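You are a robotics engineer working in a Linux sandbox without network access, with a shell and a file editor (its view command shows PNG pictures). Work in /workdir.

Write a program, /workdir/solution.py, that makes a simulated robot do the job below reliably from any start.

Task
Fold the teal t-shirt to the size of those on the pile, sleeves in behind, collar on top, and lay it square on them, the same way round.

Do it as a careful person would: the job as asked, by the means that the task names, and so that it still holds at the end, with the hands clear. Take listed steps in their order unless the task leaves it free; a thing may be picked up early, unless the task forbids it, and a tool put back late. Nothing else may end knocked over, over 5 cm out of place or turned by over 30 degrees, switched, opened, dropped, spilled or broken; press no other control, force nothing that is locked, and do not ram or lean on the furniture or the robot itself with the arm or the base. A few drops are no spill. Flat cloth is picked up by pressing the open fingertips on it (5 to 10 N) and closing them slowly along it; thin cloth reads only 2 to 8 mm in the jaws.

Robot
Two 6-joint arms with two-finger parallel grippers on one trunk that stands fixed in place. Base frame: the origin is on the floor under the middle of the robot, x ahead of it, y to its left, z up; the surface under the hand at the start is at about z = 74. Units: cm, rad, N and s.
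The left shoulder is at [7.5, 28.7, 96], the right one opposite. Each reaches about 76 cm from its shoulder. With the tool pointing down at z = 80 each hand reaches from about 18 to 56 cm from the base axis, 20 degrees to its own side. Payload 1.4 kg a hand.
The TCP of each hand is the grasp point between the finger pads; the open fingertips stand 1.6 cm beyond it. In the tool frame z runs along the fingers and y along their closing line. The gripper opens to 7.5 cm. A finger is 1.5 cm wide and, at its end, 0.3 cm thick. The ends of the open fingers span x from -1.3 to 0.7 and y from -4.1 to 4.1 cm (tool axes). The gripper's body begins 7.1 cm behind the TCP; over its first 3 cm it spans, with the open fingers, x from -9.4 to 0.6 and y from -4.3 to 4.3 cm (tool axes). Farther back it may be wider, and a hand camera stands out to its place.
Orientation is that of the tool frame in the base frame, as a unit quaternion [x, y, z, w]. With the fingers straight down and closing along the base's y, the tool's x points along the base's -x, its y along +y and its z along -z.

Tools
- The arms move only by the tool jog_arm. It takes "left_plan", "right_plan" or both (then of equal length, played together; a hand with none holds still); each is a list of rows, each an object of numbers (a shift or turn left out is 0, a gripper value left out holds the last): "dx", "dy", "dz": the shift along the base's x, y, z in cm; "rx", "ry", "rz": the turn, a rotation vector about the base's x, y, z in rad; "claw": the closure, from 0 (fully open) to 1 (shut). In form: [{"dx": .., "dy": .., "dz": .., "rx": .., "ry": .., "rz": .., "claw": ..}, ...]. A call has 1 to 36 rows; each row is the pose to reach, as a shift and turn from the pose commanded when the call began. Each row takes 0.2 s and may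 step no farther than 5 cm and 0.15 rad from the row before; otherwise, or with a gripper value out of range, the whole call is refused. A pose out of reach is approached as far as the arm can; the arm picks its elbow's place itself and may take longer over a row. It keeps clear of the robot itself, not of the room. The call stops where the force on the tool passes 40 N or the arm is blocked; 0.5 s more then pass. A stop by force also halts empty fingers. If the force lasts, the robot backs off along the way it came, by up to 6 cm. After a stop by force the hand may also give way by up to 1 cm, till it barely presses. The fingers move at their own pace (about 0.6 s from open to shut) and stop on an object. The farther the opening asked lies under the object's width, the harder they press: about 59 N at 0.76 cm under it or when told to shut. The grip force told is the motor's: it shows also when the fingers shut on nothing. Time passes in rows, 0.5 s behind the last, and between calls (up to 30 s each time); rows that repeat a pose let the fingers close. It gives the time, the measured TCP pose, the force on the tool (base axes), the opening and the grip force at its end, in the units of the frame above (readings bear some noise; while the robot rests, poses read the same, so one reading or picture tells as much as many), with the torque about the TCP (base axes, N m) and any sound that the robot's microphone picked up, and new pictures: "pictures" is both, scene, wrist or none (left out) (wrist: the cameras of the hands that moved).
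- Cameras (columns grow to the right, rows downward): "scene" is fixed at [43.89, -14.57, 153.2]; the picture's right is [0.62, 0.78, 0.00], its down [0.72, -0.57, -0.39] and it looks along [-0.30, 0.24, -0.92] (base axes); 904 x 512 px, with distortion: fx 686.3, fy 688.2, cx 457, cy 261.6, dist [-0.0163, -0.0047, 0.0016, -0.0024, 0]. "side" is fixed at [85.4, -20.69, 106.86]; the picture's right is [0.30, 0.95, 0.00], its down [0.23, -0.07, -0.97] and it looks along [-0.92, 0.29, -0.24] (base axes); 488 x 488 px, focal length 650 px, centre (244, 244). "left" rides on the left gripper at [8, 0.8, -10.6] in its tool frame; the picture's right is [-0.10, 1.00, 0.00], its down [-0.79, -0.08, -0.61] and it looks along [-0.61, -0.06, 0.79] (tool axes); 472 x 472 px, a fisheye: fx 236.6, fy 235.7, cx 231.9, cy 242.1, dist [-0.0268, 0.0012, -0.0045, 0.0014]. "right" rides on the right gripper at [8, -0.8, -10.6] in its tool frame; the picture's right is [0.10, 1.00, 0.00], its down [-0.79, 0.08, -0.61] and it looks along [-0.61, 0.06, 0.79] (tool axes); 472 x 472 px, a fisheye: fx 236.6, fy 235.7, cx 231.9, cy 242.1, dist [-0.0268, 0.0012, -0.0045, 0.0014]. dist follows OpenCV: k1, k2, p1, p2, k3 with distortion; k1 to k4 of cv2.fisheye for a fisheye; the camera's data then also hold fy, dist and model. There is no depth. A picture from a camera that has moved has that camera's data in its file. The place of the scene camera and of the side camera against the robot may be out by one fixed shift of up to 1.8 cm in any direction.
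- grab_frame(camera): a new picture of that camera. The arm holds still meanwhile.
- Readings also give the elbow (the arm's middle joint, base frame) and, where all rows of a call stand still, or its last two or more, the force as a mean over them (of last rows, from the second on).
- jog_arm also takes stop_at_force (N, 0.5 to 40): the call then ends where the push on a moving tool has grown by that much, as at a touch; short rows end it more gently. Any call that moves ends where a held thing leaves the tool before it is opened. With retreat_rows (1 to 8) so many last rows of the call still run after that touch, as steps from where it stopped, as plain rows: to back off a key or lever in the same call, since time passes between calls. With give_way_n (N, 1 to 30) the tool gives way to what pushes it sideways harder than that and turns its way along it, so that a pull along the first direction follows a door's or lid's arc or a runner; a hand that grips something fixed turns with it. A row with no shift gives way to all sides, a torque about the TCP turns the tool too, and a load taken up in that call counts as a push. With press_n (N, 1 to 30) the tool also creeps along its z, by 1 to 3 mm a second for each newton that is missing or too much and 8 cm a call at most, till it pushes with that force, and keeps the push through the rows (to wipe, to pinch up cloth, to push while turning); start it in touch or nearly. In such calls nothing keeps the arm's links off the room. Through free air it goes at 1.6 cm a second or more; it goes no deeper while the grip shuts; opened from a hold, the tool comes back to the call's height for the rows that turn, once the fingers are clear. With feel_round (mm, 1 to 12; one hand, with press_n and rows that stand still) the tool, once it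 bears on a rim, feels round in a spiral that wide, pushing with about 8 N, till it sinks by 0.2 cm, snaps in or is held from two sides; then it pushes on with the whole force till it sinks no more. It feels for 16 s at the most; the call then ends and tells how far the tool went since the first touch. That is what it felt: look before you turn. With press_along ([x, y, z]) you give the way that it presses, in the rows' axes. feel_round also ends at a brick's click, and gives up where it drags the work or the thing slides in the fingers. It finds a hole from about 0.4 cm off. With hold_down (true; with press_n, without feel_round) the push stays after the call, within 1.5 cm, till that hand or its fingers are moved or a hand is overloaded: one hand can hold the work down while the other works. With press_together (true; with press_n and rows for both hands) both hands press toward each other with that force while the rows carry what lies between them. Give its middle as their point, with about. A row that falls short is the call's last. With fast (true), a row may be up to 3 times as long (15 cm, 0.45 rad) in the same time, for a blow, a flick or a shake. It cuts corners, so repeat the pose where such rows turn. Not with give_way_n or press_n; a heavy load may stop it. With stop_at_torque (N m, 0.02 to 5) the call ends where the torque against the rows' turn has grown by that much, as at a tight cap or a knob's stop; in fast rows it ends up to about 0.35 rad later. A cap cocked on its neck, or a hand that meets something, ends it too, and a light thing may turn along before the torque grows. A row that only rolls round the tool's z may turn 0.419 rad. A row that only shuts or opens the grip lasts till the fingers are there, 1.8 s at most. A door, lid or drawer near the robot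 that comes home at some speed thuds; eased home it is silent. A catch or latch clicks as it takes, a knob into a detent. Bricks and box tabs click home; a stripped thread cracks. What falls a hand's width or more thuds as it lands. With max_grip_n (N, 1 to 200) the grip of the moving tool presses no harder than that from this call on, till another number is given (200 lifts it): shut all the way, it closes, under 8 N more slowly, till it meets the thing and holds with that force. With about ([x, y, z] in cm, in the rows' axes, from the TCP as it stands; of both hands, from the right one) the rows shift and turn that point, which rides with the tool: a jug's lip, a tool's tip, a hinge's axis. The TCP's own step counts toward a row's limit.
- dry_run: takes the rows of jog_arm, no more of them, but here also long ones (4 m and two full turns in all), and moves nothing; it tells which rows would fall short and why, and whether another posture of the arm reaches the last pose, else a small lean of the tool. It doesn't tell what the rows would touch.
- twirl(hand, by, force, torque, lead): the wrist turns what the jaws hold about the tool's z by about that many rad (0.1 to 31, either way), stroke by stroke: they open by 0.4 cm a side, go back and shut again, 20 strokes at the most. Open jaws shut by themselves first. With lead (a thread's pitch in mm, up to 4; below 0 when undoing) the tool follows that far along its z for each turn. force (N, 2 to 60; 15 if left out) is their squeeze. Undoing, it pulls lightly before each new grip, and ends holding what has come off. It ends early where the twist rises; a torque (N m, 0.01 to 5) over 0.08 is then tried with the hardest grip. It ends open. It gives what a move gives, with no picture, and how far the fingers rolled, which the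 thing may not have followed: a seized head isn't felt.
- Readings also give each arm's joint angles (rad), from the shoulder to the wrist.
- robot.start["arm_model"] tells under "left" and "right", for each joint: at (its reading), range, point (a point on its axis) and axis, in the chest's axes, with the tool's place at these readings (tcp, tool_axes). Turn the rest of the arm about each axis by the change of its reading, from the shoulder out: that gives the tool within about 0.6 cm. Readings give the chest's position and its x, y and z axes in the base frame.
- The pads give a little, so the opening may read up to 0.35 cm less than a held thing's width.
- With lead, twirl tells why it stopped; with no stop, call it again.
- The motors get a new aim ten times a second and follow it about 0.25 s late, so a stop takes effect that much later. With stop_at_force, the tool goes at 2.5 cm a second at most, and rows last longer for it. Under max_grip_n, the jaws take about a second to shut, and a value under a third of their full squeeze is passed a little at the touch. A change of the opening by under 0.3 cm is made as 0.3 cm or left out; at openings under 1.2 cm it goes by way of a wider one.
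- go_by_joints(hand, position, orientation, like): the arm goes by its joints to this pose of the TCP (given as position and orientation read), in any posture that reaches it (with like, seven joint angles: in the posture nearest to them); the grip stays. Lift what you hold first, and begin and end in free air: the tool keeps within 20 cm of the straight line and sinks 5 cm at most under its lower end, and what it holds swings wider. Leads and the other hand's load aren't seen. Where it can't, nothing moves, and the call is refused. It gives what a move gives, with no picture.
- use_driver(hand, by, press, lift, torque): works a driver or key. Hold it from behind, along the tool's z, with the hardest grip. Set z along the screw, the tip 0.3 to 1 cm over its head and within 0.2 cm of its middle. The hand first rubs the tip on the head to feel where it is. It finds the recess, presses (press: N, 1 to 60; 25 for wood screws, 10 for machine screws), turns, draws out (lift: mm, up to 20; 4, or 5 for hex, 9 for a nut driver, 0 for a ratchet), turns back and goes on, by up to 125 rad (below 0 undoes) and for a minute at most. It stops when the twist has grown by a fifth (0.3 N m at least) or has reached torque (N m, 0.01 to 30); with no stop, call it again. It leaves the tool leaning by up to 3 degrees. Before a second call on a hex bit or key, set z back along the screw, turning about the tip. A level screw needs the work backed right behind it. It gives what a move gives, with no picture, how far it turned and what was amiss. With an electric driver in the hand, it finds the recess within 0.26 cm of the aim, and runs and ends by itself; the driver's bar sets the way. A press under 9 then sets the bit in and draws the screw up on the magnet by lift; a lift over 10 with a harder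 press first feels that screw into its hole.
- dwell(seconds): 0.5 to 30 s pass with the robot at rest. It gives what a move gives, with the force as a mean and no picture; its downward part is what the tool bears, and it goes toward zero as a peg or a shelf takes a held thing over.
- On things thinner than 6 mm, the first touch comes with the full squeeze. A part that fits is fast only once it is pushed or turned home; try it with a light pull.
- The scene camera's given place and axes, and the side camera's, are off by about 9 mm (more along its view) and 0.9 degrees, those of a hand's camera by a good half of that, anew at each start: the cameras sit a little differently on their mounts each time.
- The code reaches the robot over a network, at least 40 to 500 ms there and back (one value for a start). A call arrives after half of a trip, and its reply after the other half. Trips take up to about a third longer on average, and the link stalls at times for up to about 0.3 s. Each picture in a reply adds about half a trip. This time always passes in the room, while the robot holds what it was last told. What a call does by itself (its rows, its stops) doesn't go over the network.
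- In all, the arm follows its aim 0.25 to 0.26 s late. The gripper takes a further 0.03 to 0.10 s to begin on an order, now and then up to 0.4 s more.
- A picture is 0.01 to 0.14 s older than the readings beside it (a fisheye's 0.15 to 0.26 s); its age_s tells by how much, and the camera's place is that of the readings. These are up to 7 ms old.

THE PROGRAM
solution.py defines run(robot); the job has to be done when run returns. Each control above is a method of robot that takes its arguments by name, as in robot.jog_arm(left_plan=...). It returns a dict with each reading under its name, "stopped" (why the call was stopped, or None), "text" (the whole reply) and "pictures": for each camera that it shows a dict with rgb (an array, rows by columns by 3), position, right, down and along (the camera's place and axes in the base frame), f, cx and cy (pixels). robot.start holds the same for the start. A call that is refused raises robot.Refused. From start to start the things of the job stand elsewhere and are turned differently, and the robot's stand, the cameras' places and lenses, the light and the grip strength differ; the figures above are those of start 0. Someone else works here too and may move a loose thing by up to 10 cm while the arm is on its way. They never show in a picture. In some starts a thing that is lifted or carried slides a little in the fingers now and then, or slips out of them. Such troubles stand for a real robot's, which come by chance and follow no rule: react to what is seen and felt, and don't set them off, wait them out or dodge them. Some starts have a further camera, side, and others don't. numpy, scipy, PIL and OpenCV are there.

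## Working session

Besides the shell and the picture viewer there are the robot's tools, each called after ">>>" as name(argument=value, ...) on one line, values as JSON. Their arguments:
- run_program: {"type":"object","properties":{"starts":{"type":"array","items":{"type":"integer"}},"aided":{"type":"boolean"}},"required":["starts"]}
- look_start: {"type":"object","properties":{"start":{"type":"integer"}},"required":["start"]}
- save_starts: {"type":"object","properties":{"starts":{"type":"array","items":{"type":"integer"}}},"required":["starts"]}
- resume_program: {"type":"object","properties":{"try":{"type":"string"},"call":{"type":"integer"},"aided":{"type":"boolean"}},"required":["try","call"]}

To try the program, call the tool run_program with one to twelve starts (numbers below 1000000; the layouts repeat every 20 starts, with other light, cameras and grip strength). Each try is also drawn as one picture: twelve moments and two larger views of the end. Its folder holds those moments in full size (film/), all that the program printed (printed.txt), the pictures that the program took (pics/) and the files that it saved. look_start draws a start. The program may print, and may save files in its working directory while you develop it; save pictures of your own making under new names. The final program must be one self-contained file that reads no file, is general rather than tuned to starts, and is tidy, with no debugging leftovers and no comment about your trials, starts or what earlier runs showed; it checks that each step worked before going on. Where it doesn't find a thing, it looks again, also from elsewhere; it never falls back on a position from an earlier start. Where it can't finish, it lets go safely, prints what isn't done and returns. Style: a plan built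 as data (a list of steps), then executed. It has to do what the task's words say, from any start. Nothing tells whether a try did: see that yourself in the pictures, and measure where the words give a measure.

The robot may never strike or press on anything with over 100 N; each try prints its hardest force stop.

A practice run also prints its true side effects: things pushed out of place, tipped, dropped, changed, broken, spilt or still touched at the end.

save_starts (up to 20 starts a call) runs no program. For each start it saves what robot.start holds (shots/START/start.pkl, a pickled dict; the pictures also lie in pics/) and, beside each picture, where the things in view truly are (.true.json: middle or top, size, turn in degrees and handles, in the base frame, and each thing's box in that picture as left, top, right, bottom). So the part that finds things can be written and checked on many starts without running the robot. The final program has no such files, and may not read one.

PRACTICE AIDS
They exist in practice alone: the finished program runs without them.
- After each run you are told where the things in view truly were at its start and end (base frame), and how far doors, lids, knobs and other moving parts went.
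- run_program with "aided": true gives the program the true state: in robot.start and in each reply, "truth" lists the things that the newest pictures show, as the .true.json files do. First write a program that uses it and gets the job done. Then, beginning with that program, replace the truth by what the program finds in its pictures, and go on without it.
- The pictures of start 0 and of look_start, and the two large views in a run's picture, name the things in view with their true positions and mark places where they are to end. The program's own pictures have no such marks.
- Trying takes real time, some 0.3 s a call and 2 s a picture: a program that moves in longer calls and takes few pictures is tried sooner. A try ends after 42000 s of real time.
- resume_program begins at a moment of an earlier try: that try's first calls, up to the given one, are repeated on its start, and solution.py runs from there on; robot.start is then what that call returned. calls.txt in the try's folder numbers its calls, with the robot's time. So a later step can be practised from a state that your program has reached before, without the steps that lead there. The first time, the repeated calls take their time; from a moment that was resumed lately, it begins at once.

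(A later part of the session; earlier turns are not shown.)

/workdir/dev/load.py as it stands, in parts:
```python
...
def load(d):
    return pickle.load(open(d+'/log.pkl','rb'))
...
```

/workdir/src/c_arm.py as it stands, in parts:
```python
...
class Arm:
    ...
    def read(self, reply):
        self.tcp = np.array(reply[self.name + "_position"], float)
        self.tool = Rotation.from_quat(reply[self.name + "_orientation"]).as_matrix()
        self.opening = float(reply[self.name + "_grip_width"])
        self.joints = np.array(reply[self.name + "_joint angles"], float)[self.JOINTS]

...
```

```bash
cd /workdir; cat src/e_job.py
```

```text
# ------------------------------------------------------------------ the job

UP = np.array([0, 0, 1.0])
PILE_TOP = TABLE + 4.2
PRESS = 7.0                 # N on the fingertips while they pinch
DESCENT = [(2.5, 0), (1.5, 0), (0.8, 0), (0.3, 0), (-0.2, 0), (-0.2, 0.33), (-0.2, 0.67), (-0.2, 1)]
LEFT_PARKED = Goal(np.array([33.0, 36, 93]), pointing(-30, 5), OPEN)
SHIRT_VIEWS = [Goal(np.array([30.0, -3, 101]), pointing(5, 22), OPEN),
               Goal(np.array([36.0, -7, 99]), pointing(22, 22), OPEN),
               Goal(np.array([36.0, -14, 99]), pointing(0, 22), OPEN)]
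FOLDED_VIEWS = [Goal(np.array([32.0, -1, 99]), pointing(5, 13), OPEN),
                Goal(np.array([28.0, -8, 101]), pointing(0, 10), OPEN)] + SHIRT_VIEWS
PILE_VIEWS = [Goal(np.array([34.0, -37, 99]), pointing(0, 15), OPEN),
              Goal(np.array([38.0, -30, 100]), pointing(-10, 22), OPEN),
              Goal(np.array([30.0, -44, 100]), pointing(0, 14), OPEN),
              Goal(np.array([30.0, -22, 100]), pointing(0, 14), OPEN)]


class Moved(Trouble):
    """The thing is no longer where it was seen."""


def above(frame):
    """A station from which to look down on a folded shirt."""
    return Goal(at(np.clip(frame.origin - [5, 0], [28, -46], [40, -10]), 100), pointing(0, 14), OPEN)


def glide(start, end, part):
    """A frame on the arc from one frame to the other."""
    turn, chord = end.angle - start.angle, end.origin - start.origin
    way = np.linalg.norm(chord) * toward(bearing(chord) + (part - 1) * turn / 2)
    return Frame(start.origin + part * way, start.angle + part * turn)


def arch(start, end, rise, count=8):
    """Goals from one place over to the other, as high as the cloth in the hand allows."""
    return [between(start, end, part).moved(UP * rise * (1 - abs(2 * part - 1) ** V["arch"]))
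            for part in np.arange(1, count + 1) / count]


def crossed(arm, tip, yaw, turned=0.0, more=0.0):
    """A goal for a hand that holds one of two corners side by side: the hands lean past each other.

    The more the corners have turned from lying along x to lying along y, the less that is needed.
    """
    out = (tip - arm.points[0])[:2]
    if arm.name == "left":
        return arm.leaning(tip, yaw, more + np.interp(np.linalg.norm(out), [30, 58], [30, 48 - 10 * turned]), 70, min(bearing(out), -65 - 1.1 * more))
    return arm.leaning(tip, yaw, more + 28 * (1 - turned), 60, 78 + turned * (bearing(out) - 78))


def brush(goal, way):
    """Goals that open the fingers and brush the held end over, along the way."""
    return [goal.moved(at(far * way, high), opening=V["open"])
            for far, high in ((0.5, 0), (1.2, 0), (2.0, 0.2), (V["brush"], 0.8), (2.5, 9))]


class Job:
    def __init__(self, robot):
        self.hands = Hands(robot)
        for name in HANDS:
            if name in robot.start["pictures"]:
                self.hands[name].view(robot.start["pictures"][name])
        self.shirt = self.pile = self.size = self.seen = None
        self.room = -np.inf, np.inf

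    # -------------------------------------------------------------- looking

    def survey(self, find, height, stations):
        """Look from one station after another till the whole thing is in sight."""
        colours, seen = np.zeros(MAP_XY.shape[:2] + (3,), np.uint8), np.zeros(MAP_XY.shape[:2], bool)
        for station in stations:
            self.hands.move({"left": [LEFT_PARKED], "right": [station]}, step=4.5, wait=1)
            new, sight = self.hands.view("right").from_above(height)
            colours, seen = np.where(seen[..., None], colours, new), seen | sight
            found = find(colours, seen)
            if found and found.hidden < 0.01:
                break
        if not found or found.hidden > 0.1:
            raise Trouble("it is not in sight")
        self.seen = colours, seen
        return found

    def look_at_shirt(self, height, stations=SHIRT_VIEWS):
        self.shirt = self.survey(lambda colours, seen: find_shirt(colours, seen, self.room[1]), height, stations)

    def look_at_pile(self, guess=None):
        """The pile's frame runs from its middle toward the collar."""
        guess = guess or self.pile
        outline = self.survey(find_pile, PILE_TOP - 1.2, [above(guess)] * bool(guess) + PILE_VIEWS if guess else PILE_VIEWS)
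        box, *size = outline.box(bearing(outline.centre - print_on(outline, self.seen[0])))
        self.pile = Frame(box.point(0.6, -0.15), box.angle - 1.3)
        self.size = np.array(size) + [1.2, 0.8]
        note("pile", pile=self.pile, size=self.size)

    # -------------------------------------------------------------- handling cloth

    def pinch(self, grips, height):
        """Pinch the cloth at these goals, after a look from close by. Gives how far each hand was off."""
        self.hands.move({name: [goal.moved(6 * UP)] for name, goal in grips.items()}, step=4.5, wait=1)
        slips = {}
        for name, goal in grips.items():
            slips[name], doubt = slip_of(self.hands.view(name), self.shirt, goal.tip, height)
            note("slip", name=name, slip=slips[name], doubt=doubt, goal=goal)
            if doubt > 0.55:
                raise Moved("the shirt has moved")
        grips = {name: goal.moved(-slips[name] * [1, 1, 0]) for name, goal in grips.items()}
        self.hands.move({name: [goal.moved(z * UP, push=part * PRESS) for z, part in DESCENT]
                         for name, goal in grips.items()}, step=2.0)
        for _ in range(4):
            sunk = {name: self.hands[name].goal.tip[2] - self.hands[name].truly(self.hands[name].joints)[0][2]
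                    for name in grips}
            note("sunk", sunk=sunk)
            if max(sunk.values()) < 0.2:
                break
            self.hands.move({name: [self.hands[name].goal.moved(-UP * (depth + 0.2) * (depth >= 0.2))]
                             for name, depth in sunk.items()})
        self.hands.move({name: [self.hands[name].goal._replace(opening=0.0)] for name in grips}, wait=1)
        widths = {name: self.hands[name].opening for name in grips}
        note("held", widths=widths)
        if min(widths.values()) < 0.07:
            raise Trouble("the fingers shut on nothing")
        return {name: self.hands[name].goal._replace(push=0.0) for name in grips}

    def let_go(self, ways):
        self.hands.move({name: brush(self.hands[name].goal, way) for name, way in ways.items()}, step=3.0)

    def first_possible(self, plan, choices, pinching=True):
        """The paths of the first choice that the arms can follow. Each begins with the goal of a pinch."""
        for choice in choices:
            try:
                paths = plan(*choice)
            except OutOfReach as trouble:
                note("unreachable", choice=choice, why=str(trouble))
                continue
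            if self.hands.can_do({name: [path[0].moved(6 * UP), path[0]._replace(push=PRESS)] + path[1:] if pinching else path
                                  for name, path in paths.items()}):
                note("chosen", choice=choice)
                return paths
        raise OutOfReach("the arms would be in each other's way")

    # -------------------------------------------------------------- the steps

    def find_things(self):
        self.look_at_pile()
        self.look_at_shirt(TABLE + 1)
        self.room = free_depth(*self.seen, self.shirt)
        self.hands.view("left")

    def lay_out(self):
        """Lift the shirt by its near shoulder and hem corner; lay it flat, with the near side folded in."""
        first, second = max(self.shirt.hull_sides(), key=lambda side: np.linalg.norm(side[1] - side[0]))
        on_fold = np.abs(Frame(first, bearing(second - first)).local(self.shirt.points)[:, 1]) < 0.8
        fold = fit_line(self.shirt.points[on_fold], 90)
        local = fold.local(self.shirt.points)
        hem = fold.point(*corner(local[local[:, 0] > local[:, 0].max() - 8], 1, 1) - [2.3, 0.6])
        shoulder = fold.point(local[:, 0].min() + 1.3, 2.3)
        held = self.pinch({"left": self.hands["left"].upright(at(hem, TABLE + 0.2), fold.angle - 185, 4.5),
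                           "right": self.hands["right"].upright(at(shoulder, TABLE + 0.2), fold.angle + 2, 5.0)},
                          TABLE + 1)

        near = float(np.clip(min(V["near"], self.room[1] - 35), max(26.7, self.room[0] + 3.7), 32))
        pile_side = max(self.pile.point(s * self.size[0] / 2, -self.size[1] / 2)[1] for s in (-1, 1))
        right = float(np.clip(pile_side + 5, V["y"], -11))
        note("place", near=near, right=right, room=self.room)

        def path(name, y, yaw, points):
            return [held[name].moved(7 * UP)] + [Goal(np.array([near + x + V["skew"] * np.sign(yaw), y, TABLE + z]), pointing(yaw, lean, 0), 0.0)
                                                 for x, z, lean in points]
        a, h, land = V["hem"]
        left = path("left", right + 39.5, -90, [(20, 24, 25), (V["out"], 39.5, 50), (V["out"], 39.5, 50), (V["out"] - V["back"], 31, 40), (8, 16.5, 10),
                                                (a, h, 0), ((a + land) / 2 + 0.5, h - 1.5, 0), (land, 1.8, 0)])
        right = path("right", right, 90, [(20, 23, 25), (V["out"], 38.5, 50), (V["out"], 38.5, 50), (V["out"] - V["back"], 28, 40), (8, 11.5, 10),
                                          (V["sh"][0], 3, 0), (V["sh"][0] * 0.3 + V["sh"][1] * 0.7, 2, 0), (V["sh"][1], 1.6, 0)])
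        self.hands.move({"left": left[:4], "right": right[:4]}, step=4.5)
        self.hands.move({"left": left[4:], "right": right[4:]})
        self.let_go({"left": toward(0), "right": V["sh"][2] * toward(180)})
        self.look_at_shirt(TABLE + 0.5)

    def body_frame(self):
        """A frame from the middle of the collar toward the hem, and the outline in it."""
        local = Frame(self.shirt.centre, 90).local(self.shirt.points)
        s, t = corner(local[local[:, 0] > local[:, 0].max() - 12], 1, 1)
        side = (local[:, 0] > s - 19) & (local[:, 0] < s - 2) & (local[:, 1] > t - 5)
        far_side = fit_line(self.shirt.points[side], 90)
        frame = collar_frame(self.shirt, Frame(far_side.point(0, -17), far_side.angle))
        return frame, frame.local(self.shirt.points)

    def fold_far_side(self):
        """Fold the far side and its sleeve in."""
        frame, local = self.body_frame()
        hem = corner(local[local[:, 0] > local[:, 0].max() - 12], 1, 1)
        cuff = corner(local[local[:, 0] < 24], -0.2, 1)
        note("flat", frame=frame, hem=hem, cuff=cuff)
        spots = {"left": hem - V["fhem"], "right": cuff + V["cuff"]}
        spots["right"][1] -= np.clip(frame.point(*spots["right"])[0] + 3.5 - self.room[1], 0, 6)
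        held = self.pinch({
            "left": self.hands["left"].upright(at(frame.point(*spots["left"]), TABLE + 0.2), frame.angle - 180, V["fopen"]),
            "right": self.hands["right"].upright(at(frame.point(*spots["right"]), TABLE + 0.2), frame.angle - 18, V["fopen"])},
            TABLE + 0.5)
        paths = {}
        for name, yaw, edge in (("left", frame.angle - 180, V["edges"][0]), ("right", frame.angle, V["edges"][1])):
            s, t = spots[name]
            span = t - V["grab"] - edge
            end = Goal(at(frame.point(s, edge - span + V["loss"]), TABLE + V["fz"]), pointing(yaw, V["farlean"], frame.angle - 90), 0.0)
            paths[name] = arch(held[name], end, 0.8 * span)
        self.hands.move(paths, step=3.0)
        self.let_go({name: toward(frame.angle + 90) for name in HANDS})
        self.look_at_shirt(TABLE + 0.8, FOLDED_VIEWS)

    def strip_frame(self):
        """As body_frame, once both sides are folded in."""
        local = Frame(self.shirt.centre, 90).local(self.shirt.points)
        middle = np.abs(local[:, 0]) < 16
        angle = np.mean([fit_line(self.shirt.points[middle & (side * local[:, 1] > 0)], 90).angle for side in (1, -1)])
        frame = collar_frame(self.shirt, Frame(self.shirt.centre, angle))
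        return frame, frame.local(self.shirt.points)

    def fold_in_half(self):
        """Take both shoulders, draw the shirt to the middle of the table and fold the chest over onto the hem."""
        frame, local = self.strip_frame()
        spots = {name: corner(local[local[:, 0] < 8], -0.6, side) + [V["spot"][0], -side * V["spot"][1]]
                 for name, side in zip(HANDS, (-1, 1))}
        hem = np.median(local[(local[:, 0] > local[:, 0].max() - 4) & (np.abs(local[:, 1]) < 7), 0])
        first = np.mean([s for s, _ in spots.values()])
        drag = np.clip(frame.point(hem, 0)[1] - V["hem_y"], 8, 22)
        land = hem - drag + V["over"] - first
        span = 19.0
        note("half", frame=frame, spots=spots, hem=hem, drag=drag, land=land)
        stages = [(first - 0.5, 5, 1, 0), (first - drag + V["excess"], V["dz"], 1, 0), (land - span - 5, 17, 0.3, 0)]
        stages += [(land - span * (1 - part), z, -part, twist) for part, z, twist in V["path"]]

        def plan(outward, *hands):
            paths = {}
            for name, side, grip, last, more in zip(HANDS, (-1, 1), hands, V['last'], V["more"]):
                arm, (s, t), turn = self.hands[name], spots[name], frame.angle - 90
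                path = [arm.upright(at(frame.point(s, t), TABLE + 0.3), grip[0] + turn, V["wide"], grip[1])]
                for along, z, mirror, twist in stages:
                    aside = outward * (1 - twist) + V["aside"] * twist
                    tip = at(frame.point(along + mirror * (s - first), t + aside + side * V["taut"] * twist), TABLE + z)
                    path.append(crossed(arm, tip, turn + grip[0] + twist * (last - grip[0]), 0, twist * more))
                paths[name] = path + [path[-1].moved(at(far * toward(frame.angle - side * V["splay"]), high), opening=V["ropen"])
                                      for far, high in V["release"]]
            return paths
        paths = self.first_possible(plan, [(outward, *grips) for outward in (0, 2, 4) for grips in V["hgrips"]])
        held = self.pinch({name: path[0] for name, path in paths.items()}, TABLE + 0.8)
        paths = {name: [goal.moved((held[name].tip - path[0].tip) * [1, 1, 0]) for goal in path] for name, path in paths.items()}
        n = len(stages) + 1
        for a, b in ((1, 3), (3, 5), (5, n), (n, 99)):
            self.hands.move({name: path[a:b] for name, path in paths.items()}, step=3)
        self.look_at_shirt(TABLE + 1.5, FOLDED_VIEWS)

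    def smooth_collar(self):
        """Where the collar has stayed folded back, stroke it forward."""
        for _ in range(2):
            box, length, _ = self.shirt.box(90)
            mark = box.local(self.shirt.print)
            note("collar", length=length, chest=length / 2 - mark[:, 0].min())
            if length / 2 - mark[:, 0].min() > 14:
                return
            name, yaw, lean, z, wide = V["stroke"]
            start = mark[:, 0].min()
            path = [self.hands[name].upright(at(box.point(start + s, 0), TABLE + z + up), box.angle + yaw, wide, lean)
                    for s, up in ((0, 8), (0.5, 1.5), (2, 0), (9, 0), (15, -0.3), (18, 0), (18.5, 9))]
            if name == "left":
                self.hands.move({"left": path[:1], "right": [PILE_VIEWS[3]]}, step=4.5)
            for a, b in ((0, 3), (3, 4), (4, 7)):
                self.hands.move({name: path[a:b]}, step=2.5)
            self.look_at_shirt(TABLE + 1.5, FOLDED_VIEWS)

    def unhandiness(self, middle):
        """By how many cm a pile with this middle lies too far, too near or too close to the shirt to lay it there."""
        length, width = self.size
        corners = np.array([middle.point(s * length / 2, t * width / 2) for s in (-1, 1) for t in (-1, 1)])
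        base = self.hands["left"].points[0, :2]
        hang, land = middle.point(length / 2 + V["beyond"], 2 - width / 2), middle.point(-length / 2, 2 - width / 2)
        gap = (-middle.local(self.shirt.points[::4])[:, 1]).min() - width / 2
        return (max(np.linalg.norm(hang - base) - V["reach"], 0) + 0.5 * max(np.linalg.norm(land - base) - 59, 0)
                + 0.7 * max(max(26, self.room[0] + 1) - corners[:, 0].min(), 0) + 2 * max(2 - gap, 0))

    def bring_pile_near(self):
        """The left hand cannot reach across to most places of the pile: slide the pile toward it."""
        self.look_at_pile()
        self.home = self.pile
        for _ in range(3):
            ends = [(far + 0.2 * abs(turn) + 0.1 * abs(drift),
                     Frame(self.pile.origin + far * toward(self.pile.angle + turn / 2 + 90 + drift), self.pile.angle + turn))
                    for far in range(2, 28) for drift in range(-20, 21, 5) for turn in range(-40, 61, 4)
                    if abs(9.5 * np.tan(np.radians(drift)) + 90 * np.radians(turn) / far) < 9]
            end = min(ends, key=lambda end: end[0] + 8 * self.unhandiness(end[1]))[1]
            note("handy", now=self.pile, bad=self.unhandiness(self.pile), end=end, then=self.unhandiness(end))
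            if self.unhandiness(self.pile) < self.unhandiness(end) + 1.2:
                break
            self.slide_pile(end)
            self.look_at_pile(end)

    def slide_pile(self, end):
        """Push the pile by the lowest shirt's side, with both fingers of the right hand, till its middle is there."""
        arm, start, turn = self.hands["right"], self.pile, end.angle - self.pile.angle
        along, across = Frame(start.origin, start.angle + turn / 2).local(end.origin)
        side, half = -np.sign(across), self.size[1] / 2
        s = np.clip(side * (half * along / across + 90 * np.radians(turn) / abs(across)), -6.2, 6.2)

        def plan(flip, lean):
            def goal(part, gap, z):
                frame = glide(start, end, part)
                tip, out = at(frame.point(s, side * (half + 0.6 + gap)), TABLE + z), frame.angle - 90 * side
                if lean:
                    return arm.reachable(Goal(tip, pointing(out + flip, lean, out + 180), OPEN))
                tool = arm.leaning(tip, out + flip).tool
                opening = 2 / max(abs(tool[2, 1]), 2 / OPEN)
                return Goal(tip + UP * abs(tool[2, 1]) * opening / 2, tool, opening)
            return {"right": [goal(0, 3, 10), goal(0, 3, 1)] + [goal(part, 0, 1) for part in np.linspace(0, 1, 5)]
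                    + [goal(1, 2.5, 1.2), goal(1, 3, 11)]}
        path = self.first_possible(plan, [(0, 25), (0, 15), (180, 35), (0, 6), (0, 0), (180, 0)], False)["right"]
        self.hands.move({"right": path[:2]}, step=4)
        self.hands.move({"right": path[2:]}, step=V["pstep"])

    def put_pile_back(self):
        for _ in range(2):
            start = self.pile
            note("back", now=start, home=self.home)
            if abs(start.local(self.home.origin)[1]) < 2:
                break
            before = self.shirt.box(start.angle)[0]
            self.slide_pile(self.home)
            self.pile = self.home
            self.look_at_packet()
            after = self.shirt.box(self.home.angle)[0]
            self.pile = Frame(after.point(*before.local(start.origin)), start.angle + after.angle - before.angle)

    def carry_over(self):
        """Pinch all layers at both shoulders, lift the folded shirt and draw it onto the pile."""
        box, length, width = self.shirt.box(90)
        local = box.local(self.shirt.points)
        spots, whole = {}, max(length, 21)
        for name, side, (down, inward) in zip(HANDS, (-1, 1), V["cspots"]):
            s = V["both"] - whole - down - length / 2
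            edge = np.median(local[(np.abs(local[:, 0] - s + 1) < 1.5) & (side * local[:, 1] > 5), 1])
            spots[name] = np.array([s, edge - side * inward])
        s = np.mean([s for s, _ in spots.values()])
        hang = s + length / 2
        note("carry", box=box, length=length, width=width, spots=spots, pile=self.pile)
        start, place = Frame(box.point(s, 0), box.angle), Frame(self.pile.point(hang - whole / 2 + V["ahead"], 0), self.pile.angle)
        lifted, hung = start.point(-0.6 * hang, 0), place.point(V["touch"] - hang, 0)
        top = PILE_TOP + hang + 2.5
        stages = [(start.point(-0.5, 0), TABLE + 6, 0, 0), (start.point(-0.3 * hang, 0), TABLE + 0.75 * hang, 0, 0.3),
                  (lifted, TABLE + hang + 3, 0.1, 0.6)]
        stages += [(lifted + part * (hung - lifted), top, turn, 1) for part, turn in ((0.3, 0.45), (0.65, 0.85), (1, 1))]
        stages += [(place.point(part * (V["touch"] - hang), 0), PILE_TOP + z, 1, held) for part, z, held in
                   [(1, hang - 0.5, 1), (0.65, 0.75 * hang, 1), (0.3, 0.5 * hang, 0.6)]]
        stages += [(place.point(s, 0), PILE_TOP + z, 1, held) for s, z, held in V["cend"]]

        def plan(*hands):
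            paths = {}
            for name, side, (yaw, lean), twist in zip(HANDS, (-1, 1), hands, V["twists"]):
                arm, (ds, t) = self.hands[name], spots[name] - [s, 0]
                path = [arm.upright(at(start.point(ds, t), TABLE + 0.6), start.angle + yaw, V["cwide"][side > 0], lean)]
                for centre, z, turn, held in stages:
                    frame = Frame(centre, start.angle + turn * (place.angle - start.angle))
                    tip = at(frame.point(ds * (1 - held), t + side * (V["ctaut"] + held * V["htaut"])), z + ds * held)
                    goal = crossed(arm, tip, frame.angle + yaw + held * twist, turn ** 2)
                    if name == "right" and turn == 1:
                        goal = arm.leaning(tip, frame.angle + yaw + held * twist, V["rlean"] * (1 - 0.6 * held), 60, frame.angle)
                    path.append(goal)
                paths[name] = path + [path[-1].moved(at(place.axes().T @ [ahead, side * out], high), opening=V["cropen"])
                                      for ahead, out, high in V["crelease"]]
            return paths
        paths = self.first_possible(plan, V["grips"])
        self.pinch({name: path[0] for name, path in paths.items()}, TABLE + 1.5)
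        n = len(stages) + 1
        for a, b in ((1, 4), (4, 7), (7, 10), (10, n), (n, 99)):
            self.hands.move({name: path[a:b] for name, path in paths.items()}, step=3)
        self.look_at_packet()

    def look_at_packet(self):
        self.look_at_shirt(PILE_TOP + 0.8, [above(self.pile)] + PILE_VIEWS)


def run(robot):
    job = Job(robot)
    for step in ["find_things", "lay_out", "fold_far_side"] + V["steps"]:
        getattr(job, step)()
```

```bash
cd /workdir; cat dev/variants.py dev/harness.py dev/build.sh
```

```text
LOW = [(0.15, 17.0, 0), (0.5, 11.0, 0.3), (0.85, 5.0, 0.8), (1, 2.8, 1)]
BRUSH = ((0.5, 0), (1.2, 0), (2.0, 0.2), (3.5, 0.8), (2.5, 9))
RISE = ((0.7, 0), (1.5, 0.3), (2.3, 1.0), (3.0, 2.5), (2.5, 9))
def L(*pairs): return [((g, 15), last, lean) for g, last, lean in pairs]
def R(*pairs): return [((g, 0), last, lean) for g, last, lean in pairs]
PLAIN = ((0, 0, 0), (0, 0, 0), (0, 0, 1), (0, 0, 9))
OUT = ((0.3, 0.3, 0), (0.8, 0.8, 0), (1.5, 1.5, 0.7), (1.5, 1.5, 9))
V = dict(arch=1.5, open=3.5, brush=3.5, y=-14.5, hem=(-2.2, 5.8, 3.7), sh=(2, 1, 0.7), out=28, back=2, near=28,
         cuff=(1.0, -1.0), grab=1.5, loss=1.3, farlean=25, edges=(9.2, 9.3), fopen=4.5, fhem=(2.0, 0.6), fz=2.2,
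         steps=["fold_in_half", "smooth_collar", "bring_pile_near", "carry_over"], reach=64, beyond=-2, pstep=2.0,
         spot=(0.8, 1.0), wide=3.7, hem_y=9, over=2.5, excess=6.0, dz=15, path=LOW, taut=0.3, splay=0, ropen=3.0, release=BRUSH,
         hgrips=[((-70, 22), (72, 16)), ((-80, 28), (80, 20))], last=(-70, 72), middle_x=37, outward=3,
         cspots=((3, 1.8), (3, 1.8)), cwide=5.5, grips=[((-90, 10), (0, 0)), ((-90, 20), (10, 0))], twists=(0, 0), ahead=0, touch=2, cz=2.0, ctaut=0.3,
         cropen=5.5, crelease=PLAIN, film=('fold_in_half', 'smooth_collar', 'carry_over'))
def G(l, r): return [((l - 90, a), (r - 90, b)) for a, b in ((28, 24), (32, 28))] + [((-165, 32), (-10, 28))]
def C(down, inward): return dict(cspots=((down, inward), (down, inward)))
MID = [(0.15, 16.5, 0), (0.5, 11.0, 0.5), (0.84, 5.5, 1)]
HIGH = [(0.15, 16.5, 0.2), (0.45, 11.5, 0.7), (0.72, 8.0, 1)]
ON = ((1, -0.3), (2.5, -0.8), (4.5, -1.0), (6, 0), (6, 6))
FLAT = [(-1.5, 4.5, 0.2), (0, 2.0, 0)]
DOWN = [(0, 5.5, 0.2), (0, 2.0, 0)]
BACK = [(2.0, 6.0, 0.2), (1.5, 3.5, 0), (0, 2.0, 0)]
OUT2 = ((0, 0.5, 0), (0.2, 1.5, 0), (0.5, 2.5, 0.5), (0.5, 2.8, 9))
def C(down, left, right): return dict(cspots=((down, left), (down, right)), cwide=(2 * left + 1.3, 2 * right + 1.5))
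V.update(spot=(0.6, 0.8), wide=3.6, taut=0.5, over=0.5, both=39.6, cend=FLAT, touch=-1, grips=G(-70, 75), stroke=("right", -10, 35, 3.0, 7.0), **C(1.0, 2.8, 2.2),
         more=(20, -13), hgrips=[((-70, 20), (72, 24)), ((-85, 28), (80, 20))], skew=1.3, aside=0.5, hem=(-2.4, 5.4, 2.9), edges=(10.2, 9.7),
         ctaut=1.0, htaut=0.5, rlean=32, crelease=OUT2, cropen=3.5, film=('carry_over',))
VARIANTS = [dict(),
            dict(ctaut=0.3, htaut=0.7),
            dict(ctaut=2.0, htaut=0.5),
            dict(grips=G(-55, 55)),
            dict(grips=G(-55, 55), ctaut=1.5, htaut=1.0, cend=DOWN, crelease=OUT, cropen=5.5),
            dict(grips=G(-90, 90), ctaut=1.5),
            dict(C(1.0, 2.2, 1.5), ctaut=1.5),
            dict(touch=-3.5, ctaut=1.5, crelease=PLAIN),
            dict(cend=BACK, ctaut=1.5, touch=-2),
            dict(C(0, 2.5, 2.0), grips=G(-55, 55), crelease=OUT, cropen=5.5),
            dict(C(0.5, 2.2, 1.5), grips=G(-55, 55), ctaut=1.5, touch=1),
            dict(cend=[(-1.5, 5.5, 0.2), (0, 3.5, 0)], rlean=40, ctaut=1.5)]

# ---- development harness
import os, pickle, time, traceback, sys
LOG = []
def _short(v):
    if isinstance(v, np.ndarray): return np.round(v, 2).tolist()
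    if isinstance(v, (float, np.floating)): return round(float(v), 2)
    if isinstance(v, Goal): return _short(v.tip)
    if isinstance(v, dict): return {k: _short(x) for k, x in v.items()}
    if isinstance(v, (tuple, list)): return [_short(x) for x in v]
    return v
def _plain(v):
    if isinstance(v, dict): return {k: _plain(x) for k, x in v.items()}
    if isinstance(v, (tuple, list)): return [_plain(x) for x in v]
    return v
def _stack():
    f, names = sys._getframe(), []
    while f:
        if f.f_code.co_filename == _stack.__code__.co_filename and f.f_code.co_name[0] not in '_<' and f.f_code.co_name not in ('run', 'note', 'call'): names.append(f.f_code.co_name)
        f = f.f_back
    return '/'.join(names[::-1])
def note(tag, **data):
    LOG.append(dict(kind='note', tag=tag, where=_stack(), **_plain(data)))
    open('log.txt', 'a').write(f"  # {tag} {_short(data)}\n")
def spy(job):
    p = job.pile.point(0, -30)
    job.hands.move({"left": [job.hands["left"].upright(at(p, 88), job.pile.angle - 90, OPEN, 36)], "right": [Goal(np.array([30.0, -48, 100]), pointing(0, 14), OPEN)]}, step=4.5)
    job.hands.view("left")
def spy_old(job):
    if job.hands['left'].goal.tip[1] > 20:
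        p = job.pile.point(11, 0)
        job.hands.move({'left': [Goal(np.array([min(p[0], 36), max(p[1] + 42, -4), 95]), pointing(-80, 20), OPEN)]}, step=4.5)
    job.hands.robot.grab_frame(camera='left')
class Recorder:
    def __init__(s, robot): s.r, s.start, s.Refused, s.t0, s.n, s.truth = robot, robot.start, robot.Refused, time.time(), 0, None
    def __getattr__(s, name):
        def call(**kw):
            where = _stack()
            if name == 'jog_arm' and any(w in where for w in V.get('film', ())) and 'survey' not in where and 'pinch' not in where: kw = dict(kw, pictures='both')
            rep = getattr(s.r, name)(**kw); s.n += 1; s.truth = rep.get('truth', s.truth)
            LOG.append(dict(kind=name, n=s.n, where=where, args=kw, reply=rep))
            o = f"{s.n} {name} {where} t={rep.get('time_s')} real={time.time()-s.t0:.0f} stop={rep.get('stopped')}"
            if name == 'jog_arm':
                for h in HANDS:
                    if h + '_plan' in kw: o += f" | {h[0]} n={len(kw[h+'_plan'])} p={rep[h+'_position']} F={rep[h+'_wrist_force']} w={rep[h+'_grip_width']} g={rep[h+'_grasp_force']}"
            open('log.txt', 'a').write(o + '\n')
            return rep
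        return call
_move, _view, _run = Hands.move, Arm.view, run
def _move2(self, paths, *a, **k):
    _move(self, paths, *a, **k)
    note('miss', **{h: self[h].truly(self[h].joints)[0] - self[h].goal.tip for h in paths})
def _view2(self, picture, strict=False):
    v = _view(self, picture, strict)
    if v is None: return v
    LOG.append(dict(kind='view', where=_stack(), name=self.name, errors=self.errors.copy(), data={k: x for k, x in v.__dict__.items() if k not in ('edges', 'lengths')}))
    return v
Hands.move, Arm.view = _move2, _view2
def run(robot):
    number = int(os.getcwd().split('start')[-1].split('_')[0])
    V.update(VARIANTS[(number // 20) % len(VARIANTS)])
    note('variant', **V)
    try:
        _run(Recorder(robot))
    except Exception:
        print(traceback.format_exc().splitlines()[-1][-150:]); open('log.txt', 'a').write(traceback.format_exc())
    finally:
        pickle.dump(LOG, open('log.pkl', 'wb'))
cd /workdir; cat src/[a-e]_*.py dev/variants.py dev/harness.py > solution.py; python -c "import solution"
```

```bash
cd /workdir; cat dev/final.py; cat dev/zw.py; cat dev/q2.py; tail -25 runs/024_start3476/log.txt | cut -c1-330; grep "# held" runs/024_*/log.txt | awk 'NR%4==0' | cut -c1-200
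```

```text
exec(open('dev/load.py').read())
# final.py out run cols where: first packet view of that step for each start, over the pile
out,run,cols=sys.argv[1],sys.argv[2],int(sys.argv[3]); ims=[]; which=int(sys.argv[4]) if len(sys.argv)>4 else 0
for d in sorted(glob.glob(f'runs/{run}_*'),key=lambda d:int(d.split('start')[-1])):
    if not os.path.exists(d+'/log.pkl'): continue
    L=load(d); I=[i for i,e in enumerate(L) if e['kind']=='view' and 'look_at_packet' in e['where']]
    if not I: continue
    i=I[which]; e=L[i]; trs=[x['reply'].get('truth') for x in L[:i] if 'reply' in x]; t=thing(trs[-1]); y=next(thing(tr,'yellow t') for tr in trs[::-1] if thing(tr,'yellow t'))
    c=np.round(y['centre'][:2]); B=[c[0]-19,c[0]+19,c[1]-17,c[1]+17,9]
    im=ortho(mkview(e),79.2,B); F=Frame(np.array(y['centre'][:2]),y['yaw']+90)
    line(im,B,[F.point(a*11.45,b*9.45) for a,b in((1,1),(1,-1),(-1,-1),(-1,1))])
    txt=''
    if t:
        for p in t['own_corners']+[t['neck']]: dot(im,B,p,r=2)
        line(im,B,t['corners'],(0,0,255)); txt=f" top {t['top_z']}"
    cv2.putText(im,d.split('start')[-1]+txt,(30,18),0,0.6,(255,0,0),2); ims.append(im)
sheet(ims,cols,out)
exec(open('dev/load.py').read())
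# zw.py H cams idx starts...: whole film frames (upper part of the fisheye)
H=int(sys.argv[1]); cams=sys.argv[2].split(','); idx=[int(i) for i in sys.argv[3].split(',')]; ims=[]
for d in sys.argv[4:]:
    L=load(glob.glob('runs/*'+d)[-1]); E=[e for e in L if e['kind']=='jog_arm' and e['reply'].get('pictures') and 'spy' not in e['where']]
    for c in cams:
        for i in idx:
            if i>=len(E) or c not in E[i]['reply']['pictures']: ims.append(np.zeros((int(H*0.8),H,3),np.uint8)); continue
            p=E[i]['reply']['pictures'][c]; im=np.uint8((p['rgb'][...,::-1]/255.)**0.65*255)
            if c in HANDS: im=im[:350,16:456]
            else:
                m=tealness(cv2.blur(p['rgb'],(5,5)))>1.5; r,q=np.nonzero(m); w=300 if c=='side' else 450; h=int(w*.8)
                x=int(np.clip((np.mean(q) if len(q) else 0)-w/2,0,im.shape[1]-w)); y=int(np.clip((np.mean(r) if len(r) else 0)-h/2,0,im.shape[0]-h)); im=im[y:y+h,x:x+w]
            im=cv2.resize(np.ascontiguousarray(im),(H,int(H*0.8)),interpolation=cv2.INTER_AREA); cv2.putText(im,f"{d} {i} {c}",(3,14),0,0.5,(0,255,255),1); ims.append(im)
n=len(idx)*len(cams)
sheet(ims,n if n*H<=1500 else len(idx),'view/s.jpg')
exec(open('dev/load.py').read())
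run,where=sys.argv[1:3]
for d in sorted(glob.glob(f'runs/{run}_*'),key=lambda d:int(d.split('start')[-1])):
    L=load(d); I=[i for i,e in enumerate(L) if e['kind']=='view' and where in e['where'] and 'survey' in e['where'] and 'look_at_pile' not in e['where']]
    if not I: continue
    t=thing(L[I[0]-1]['reply'].get('truth'))
    if len(sys.argv)>3: print(t); break
    print(d[-4:],{k:t[k] for k in t if k in('top_z','size','lying_open','yaw','neck')}, 'hem',np.array(t['own_corners']).round(1).tolist())
40 jog_arm bring_pile_near/slide_pile/move/jog t=86.0 real=1565 stop=None | r n=16 p=[36.4, -55.64, 76.53] F=[0.7, -0.1, 1.6] w=7.48 g=0.0
  # miss {'right': [-0.47, 0.27, 0.08]}
41 jog_arm bring_pile_near/slide_pile/move/jog t=87.3 real=1570 stop=stopped in row 3 (right hand): the force on the tool passed its limit at 40 N (the readings are from after the stop); the commanded pose is now the measured one | r n=17 p=[36.14, -54.69, 75.72] F=[-2.0, 2.1, 1.6] w=7.48 g=0.1
Traceback (most recent call last):
  File "solution.py", line 1093, in run
    _run(Recorder(robot))
    ~~~~^^^^^^^^^^^^^^^^^
  File "solution.py", line 989, in run
    getattr(job, step)()
    ~~~~~~~~~~~~~~~~~~^^
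  File "solution.py", line 900, in bring_pile_near
    self.slide_pile(end)
    ~~~~~~~~~~~~~~~^^^^^
  File "solution.py", line 923, in slide_pile
    self.hands.move({"right": path[2:]}, step=V["pstep"])
    ~~~~~~~~~~~~~~~^^^^^^^^^^^^^^^^^^^^^^^^^^^^^^^^^^^^^^
  File "solution.py", line 1080, in _move2
    _move(self, paths, *a, **k)
    ~~~~~^^^^^^^^^^^^^^^^^^^^^^
  File "solution.py", line 406, in move
    done, gap = self.jog(rows[:36])
                ~~~~~~~~^^^^^^^^^^^
  File "solution.py", line 440, in jog
    raise Trouble(f"a move was stopped: {reply['stopped']}")
<run_path>.Trouble: a move was stopped: stopped in row 3 (right hand): the force on the tool passed its limit at 40 N (the readings are from after the stop); the commanded pose is now the measured one
runs/024_start3364/log.txt:  # held {'widths': {'left': 0.7, 'right': 0.65}}
runs/024_start3389/log.txt:  # held {'widths': {'left': 0.68, 'right': 0.84}}
runs/024_start3412/log.txt:  # held {'widths': {'left': 0.71, 'right': 0.86}}
runs/024_start3435/log.txt:  # held {'widths': {'left': 1.2, 'right': 0.56}}
runs/024_start3442/log.txt:  # held {'widths': {'left': 0.95, 'right': 0.53}}
runs/024_start3498/log.txt:  # held {'widths': {'left': 0.3, 'right': 0.34}}
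runs/024_start3500/log.txt:  # held {'widths': {'left': 0.25, 'right': 0.28}}
runs/024_start3533/log.txt:  # held {'widths': {'left': 0.23, 'right': 0.25}}
runs/024_start3559/log.txt:  # held {'widths': {'left': 0.29, 'right': 0.29}}
runs/024_start3570/log.txt:  # held {'widths': {'left': 0.29, 'right': 0.27}}
runs/024_start3587/log.txt:  # held {'widths': {'left': 0.28, 'right': 0.25}}
```

```bash
cd /workdir; python dev/final.py view/f.jpg 024 4
```

```text
(no output)
```

View /workdir/view/f.jpg

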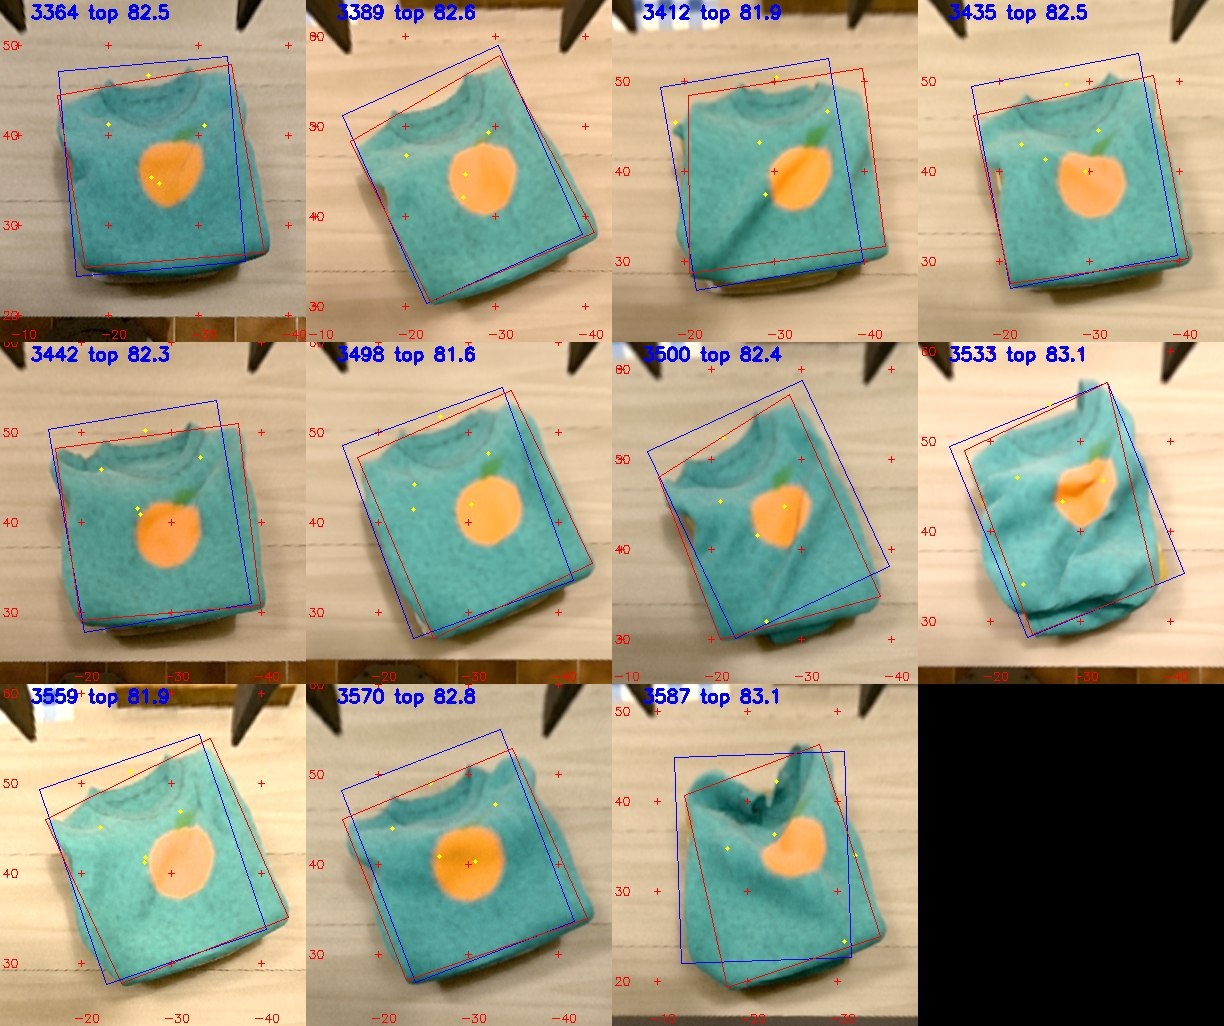

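```bash
cd /workdir; grep -A12 "handy" runs/024_start3476/log.txt | cut -c1-300; ls runs/024_start3364; ls runs/024_start3364/film; cat runs/024_start3364/printed.txt | head
```

```text
  # handy {'now': [[37.74, -41.04], 14.67], 'bad': 15.21, 'end': [[39.53, -27.16], 10.67], 'then': 0.0}
  # unreachable {'choice': [0, 25], 'why': 'the right hand cannot reach [ 37. -55.  84.]'}
39 dry_run bring_pile_near/slide_pile/first_possible/can_do t=None real=1552 stop=None
  # dry {'text': 'every row is in reach'}
  # chosen {'choice': [0, 15]}
40 jog_arm bring_pile_near/slide_pile/move/jog t=86.0 real=1565 stop=None | r n=16 p=[36.4, -55.64, 76.53] F=[0.7, -0.1, 1.6] w=7.48 g=0.0
  # miss {'right': [-0.47, 0.27, 0.08]}
41 jog_arm bring_pile_near/slide_pile/move/jog t=87.3 real=1570 stop=stopped in row 3 (right hand): the force on the tool passed its limit at 40 N (the readings are from after the stop); the commanded pose is now the measured one | r n=17 p=[36.14, -54.69, 75.72] F=[-2.0, 2.1, 1.6] w=7.48 g=0.1
Traceback (most recent call last):
  File "solution.py", line 1093, in run
    _run(Recorder(robot))
    ~~~~^^^^^^^^^^^^^^^^^
  File "solution.py", line 989, in run
calls.txt
film
film.png
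log.pkl
log.txt
pics
printed.txt
solution.py
00_0s.png
01_13s.png
02_25s.png
03_42s.png
04_55s.png
05_69s.png
06_89s.png
07_102s.png
08_116s.png
09_125s.png
10_129s.png
11_137s.png
```

View /workdir/runs/024_start3364/film.png

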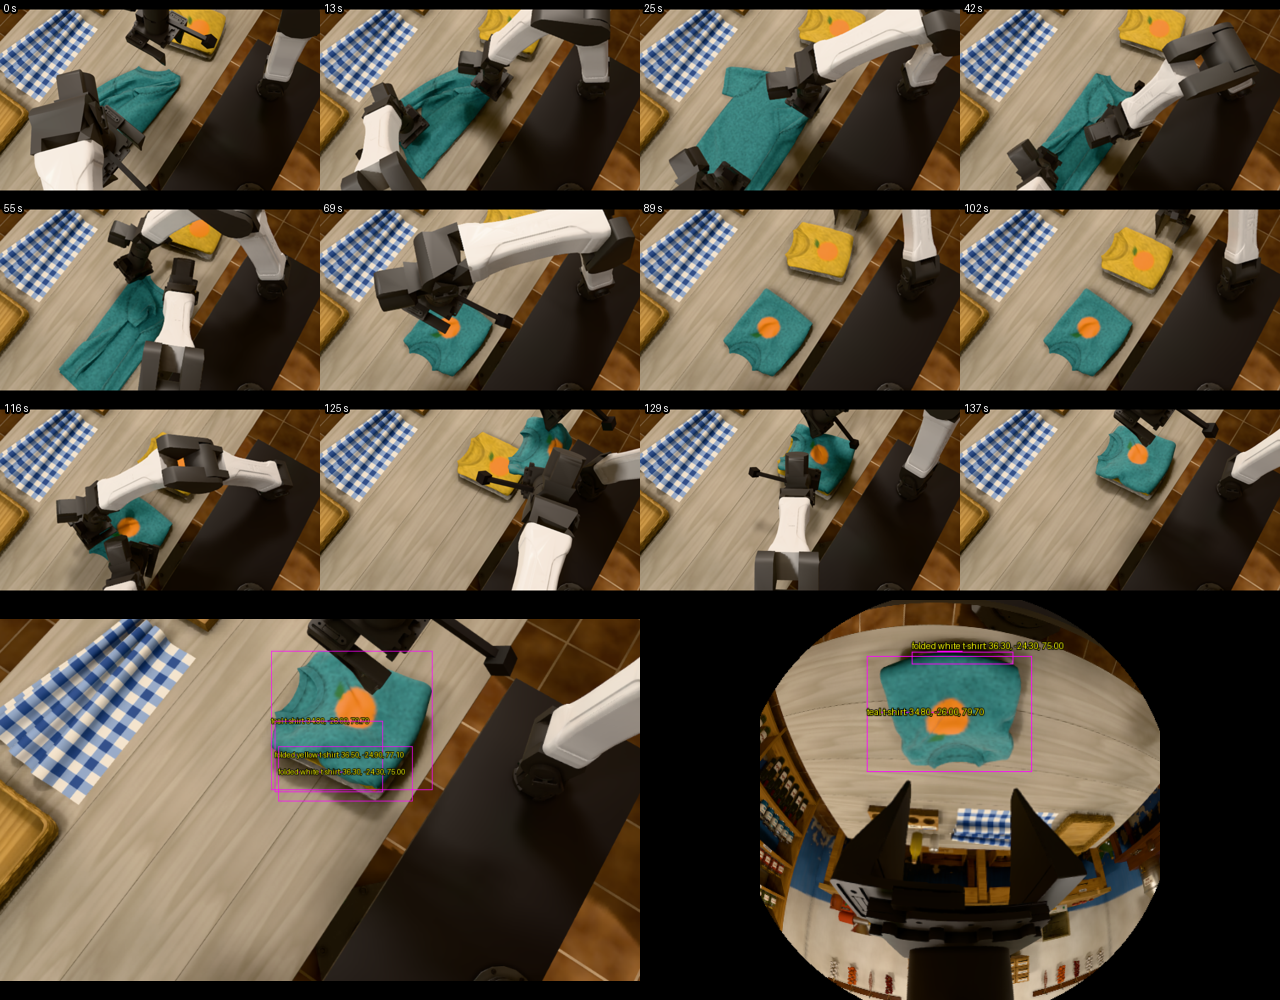

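```bash
cd /workdir; cat dev/load.py; cat > dev/v1.py <<'E'
exec(open('dev/load.py').read())
d=sys.argv[1]
L=load(glob.glob('runs/*'+d)[-1])
trs=[x['reply'].get('truth') for x in L if 'reply' in x and x['reply'].get('truth')]
for t in trs[-1]: print(t)
E
python dev/v1.py 3364
```

```text
import sys,pickle,glob,time,os,json
sys.path.insert(0,'dev')
exec(''.join(open(f).read() for f in sorted(glob.glob('src/[a-e]_*.py'))))
np.set_printoptions(precision=1,suppress=True,linewidth=200)
def ortho(v,z,B):
    import geo
    cam=dict(rgb=v.rgb,position=v.place,right=v.axes[0],down=v.axes[1],along=v.axes[2],f=v.focal[0],fy=v.focal[1],cx=v.centre[0],cy=v.centre[1],dist=v.dist,model='fisheye')
    im=geo.ortho(cam,*B,z=z); im=np.clip((im/255.)**0.8*255*1.1,0,255).astype(np.uint8)
    return geo.grid(im,*B,step=10)
def dot(im,B,p,c=(0,255,255),r=3): cv2.circle(im,(int((B[3]-p[1])*B[4]),int((B[1]-p[0])*B[4])),r,c,-1)
def line(im,B,P,c=(255,0,0),closed=True): cv2.polylines(im,[np.int32([[(B[3]-p[1])*B[4],(B[1]-p[0])*B[4]] for p in P])],closed,c,1)
def sheet(ims,cols,out):
    ims=list(ims)
    while len(ims)%cols: ims.append(np.zeros_like(ims[0]))
    cv2.imwrite(out,np.vstack([np.hstack(ims[i:i+cols]) for i in range(0,len(ims),cols)]),[1,87])
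def thing(truth,name='teal'):
    return next((t for t in truth or [] if name in t['name']),None)
import solution as _S
def load(d):
    return pickle.load(open(d+'/log.pkl','rb'))
def mkview(e):
    v=View.__new__(View); v.__dict__.update(e['data']); return v
{'name': 'teal t-shirt', 'centre': [34.8, -26.0, 79.7], 'corners': [[27.0, -37.4, 80.1], [47.8, -33.7, 78.0], [44.4, -14.4, 78.6], [25.3, -17.5, 80.0]], 'top_z': 82.5, 'own_corners': [[41.2, -20.1, 78.8], [41.1, -30.7, 79.1], [34.6, -25.7, 78.6], [35.3, -24.8, 78.8]], 'lies_open': 0.31, 'neck': [46.6, -24.5, 78.3]}
{'name': 'folded yellow t-shirt', 'centre': [36.5, -24.9, 77.1], 'size': [18.9, 22.9, 2.1], 'yaw': -85.0, 'tilt': 0, 'foot_top_z': [76.1, 78.2]}
{'name': 'folded white t-shirt', 'centre': [36.3, -24.3, 75.0], 'size': [18.9, 22.9, 2.1], 'yaw': -86.0, 'tilt': 0, 'foot_top_z': [73.8, 76.2]}
```

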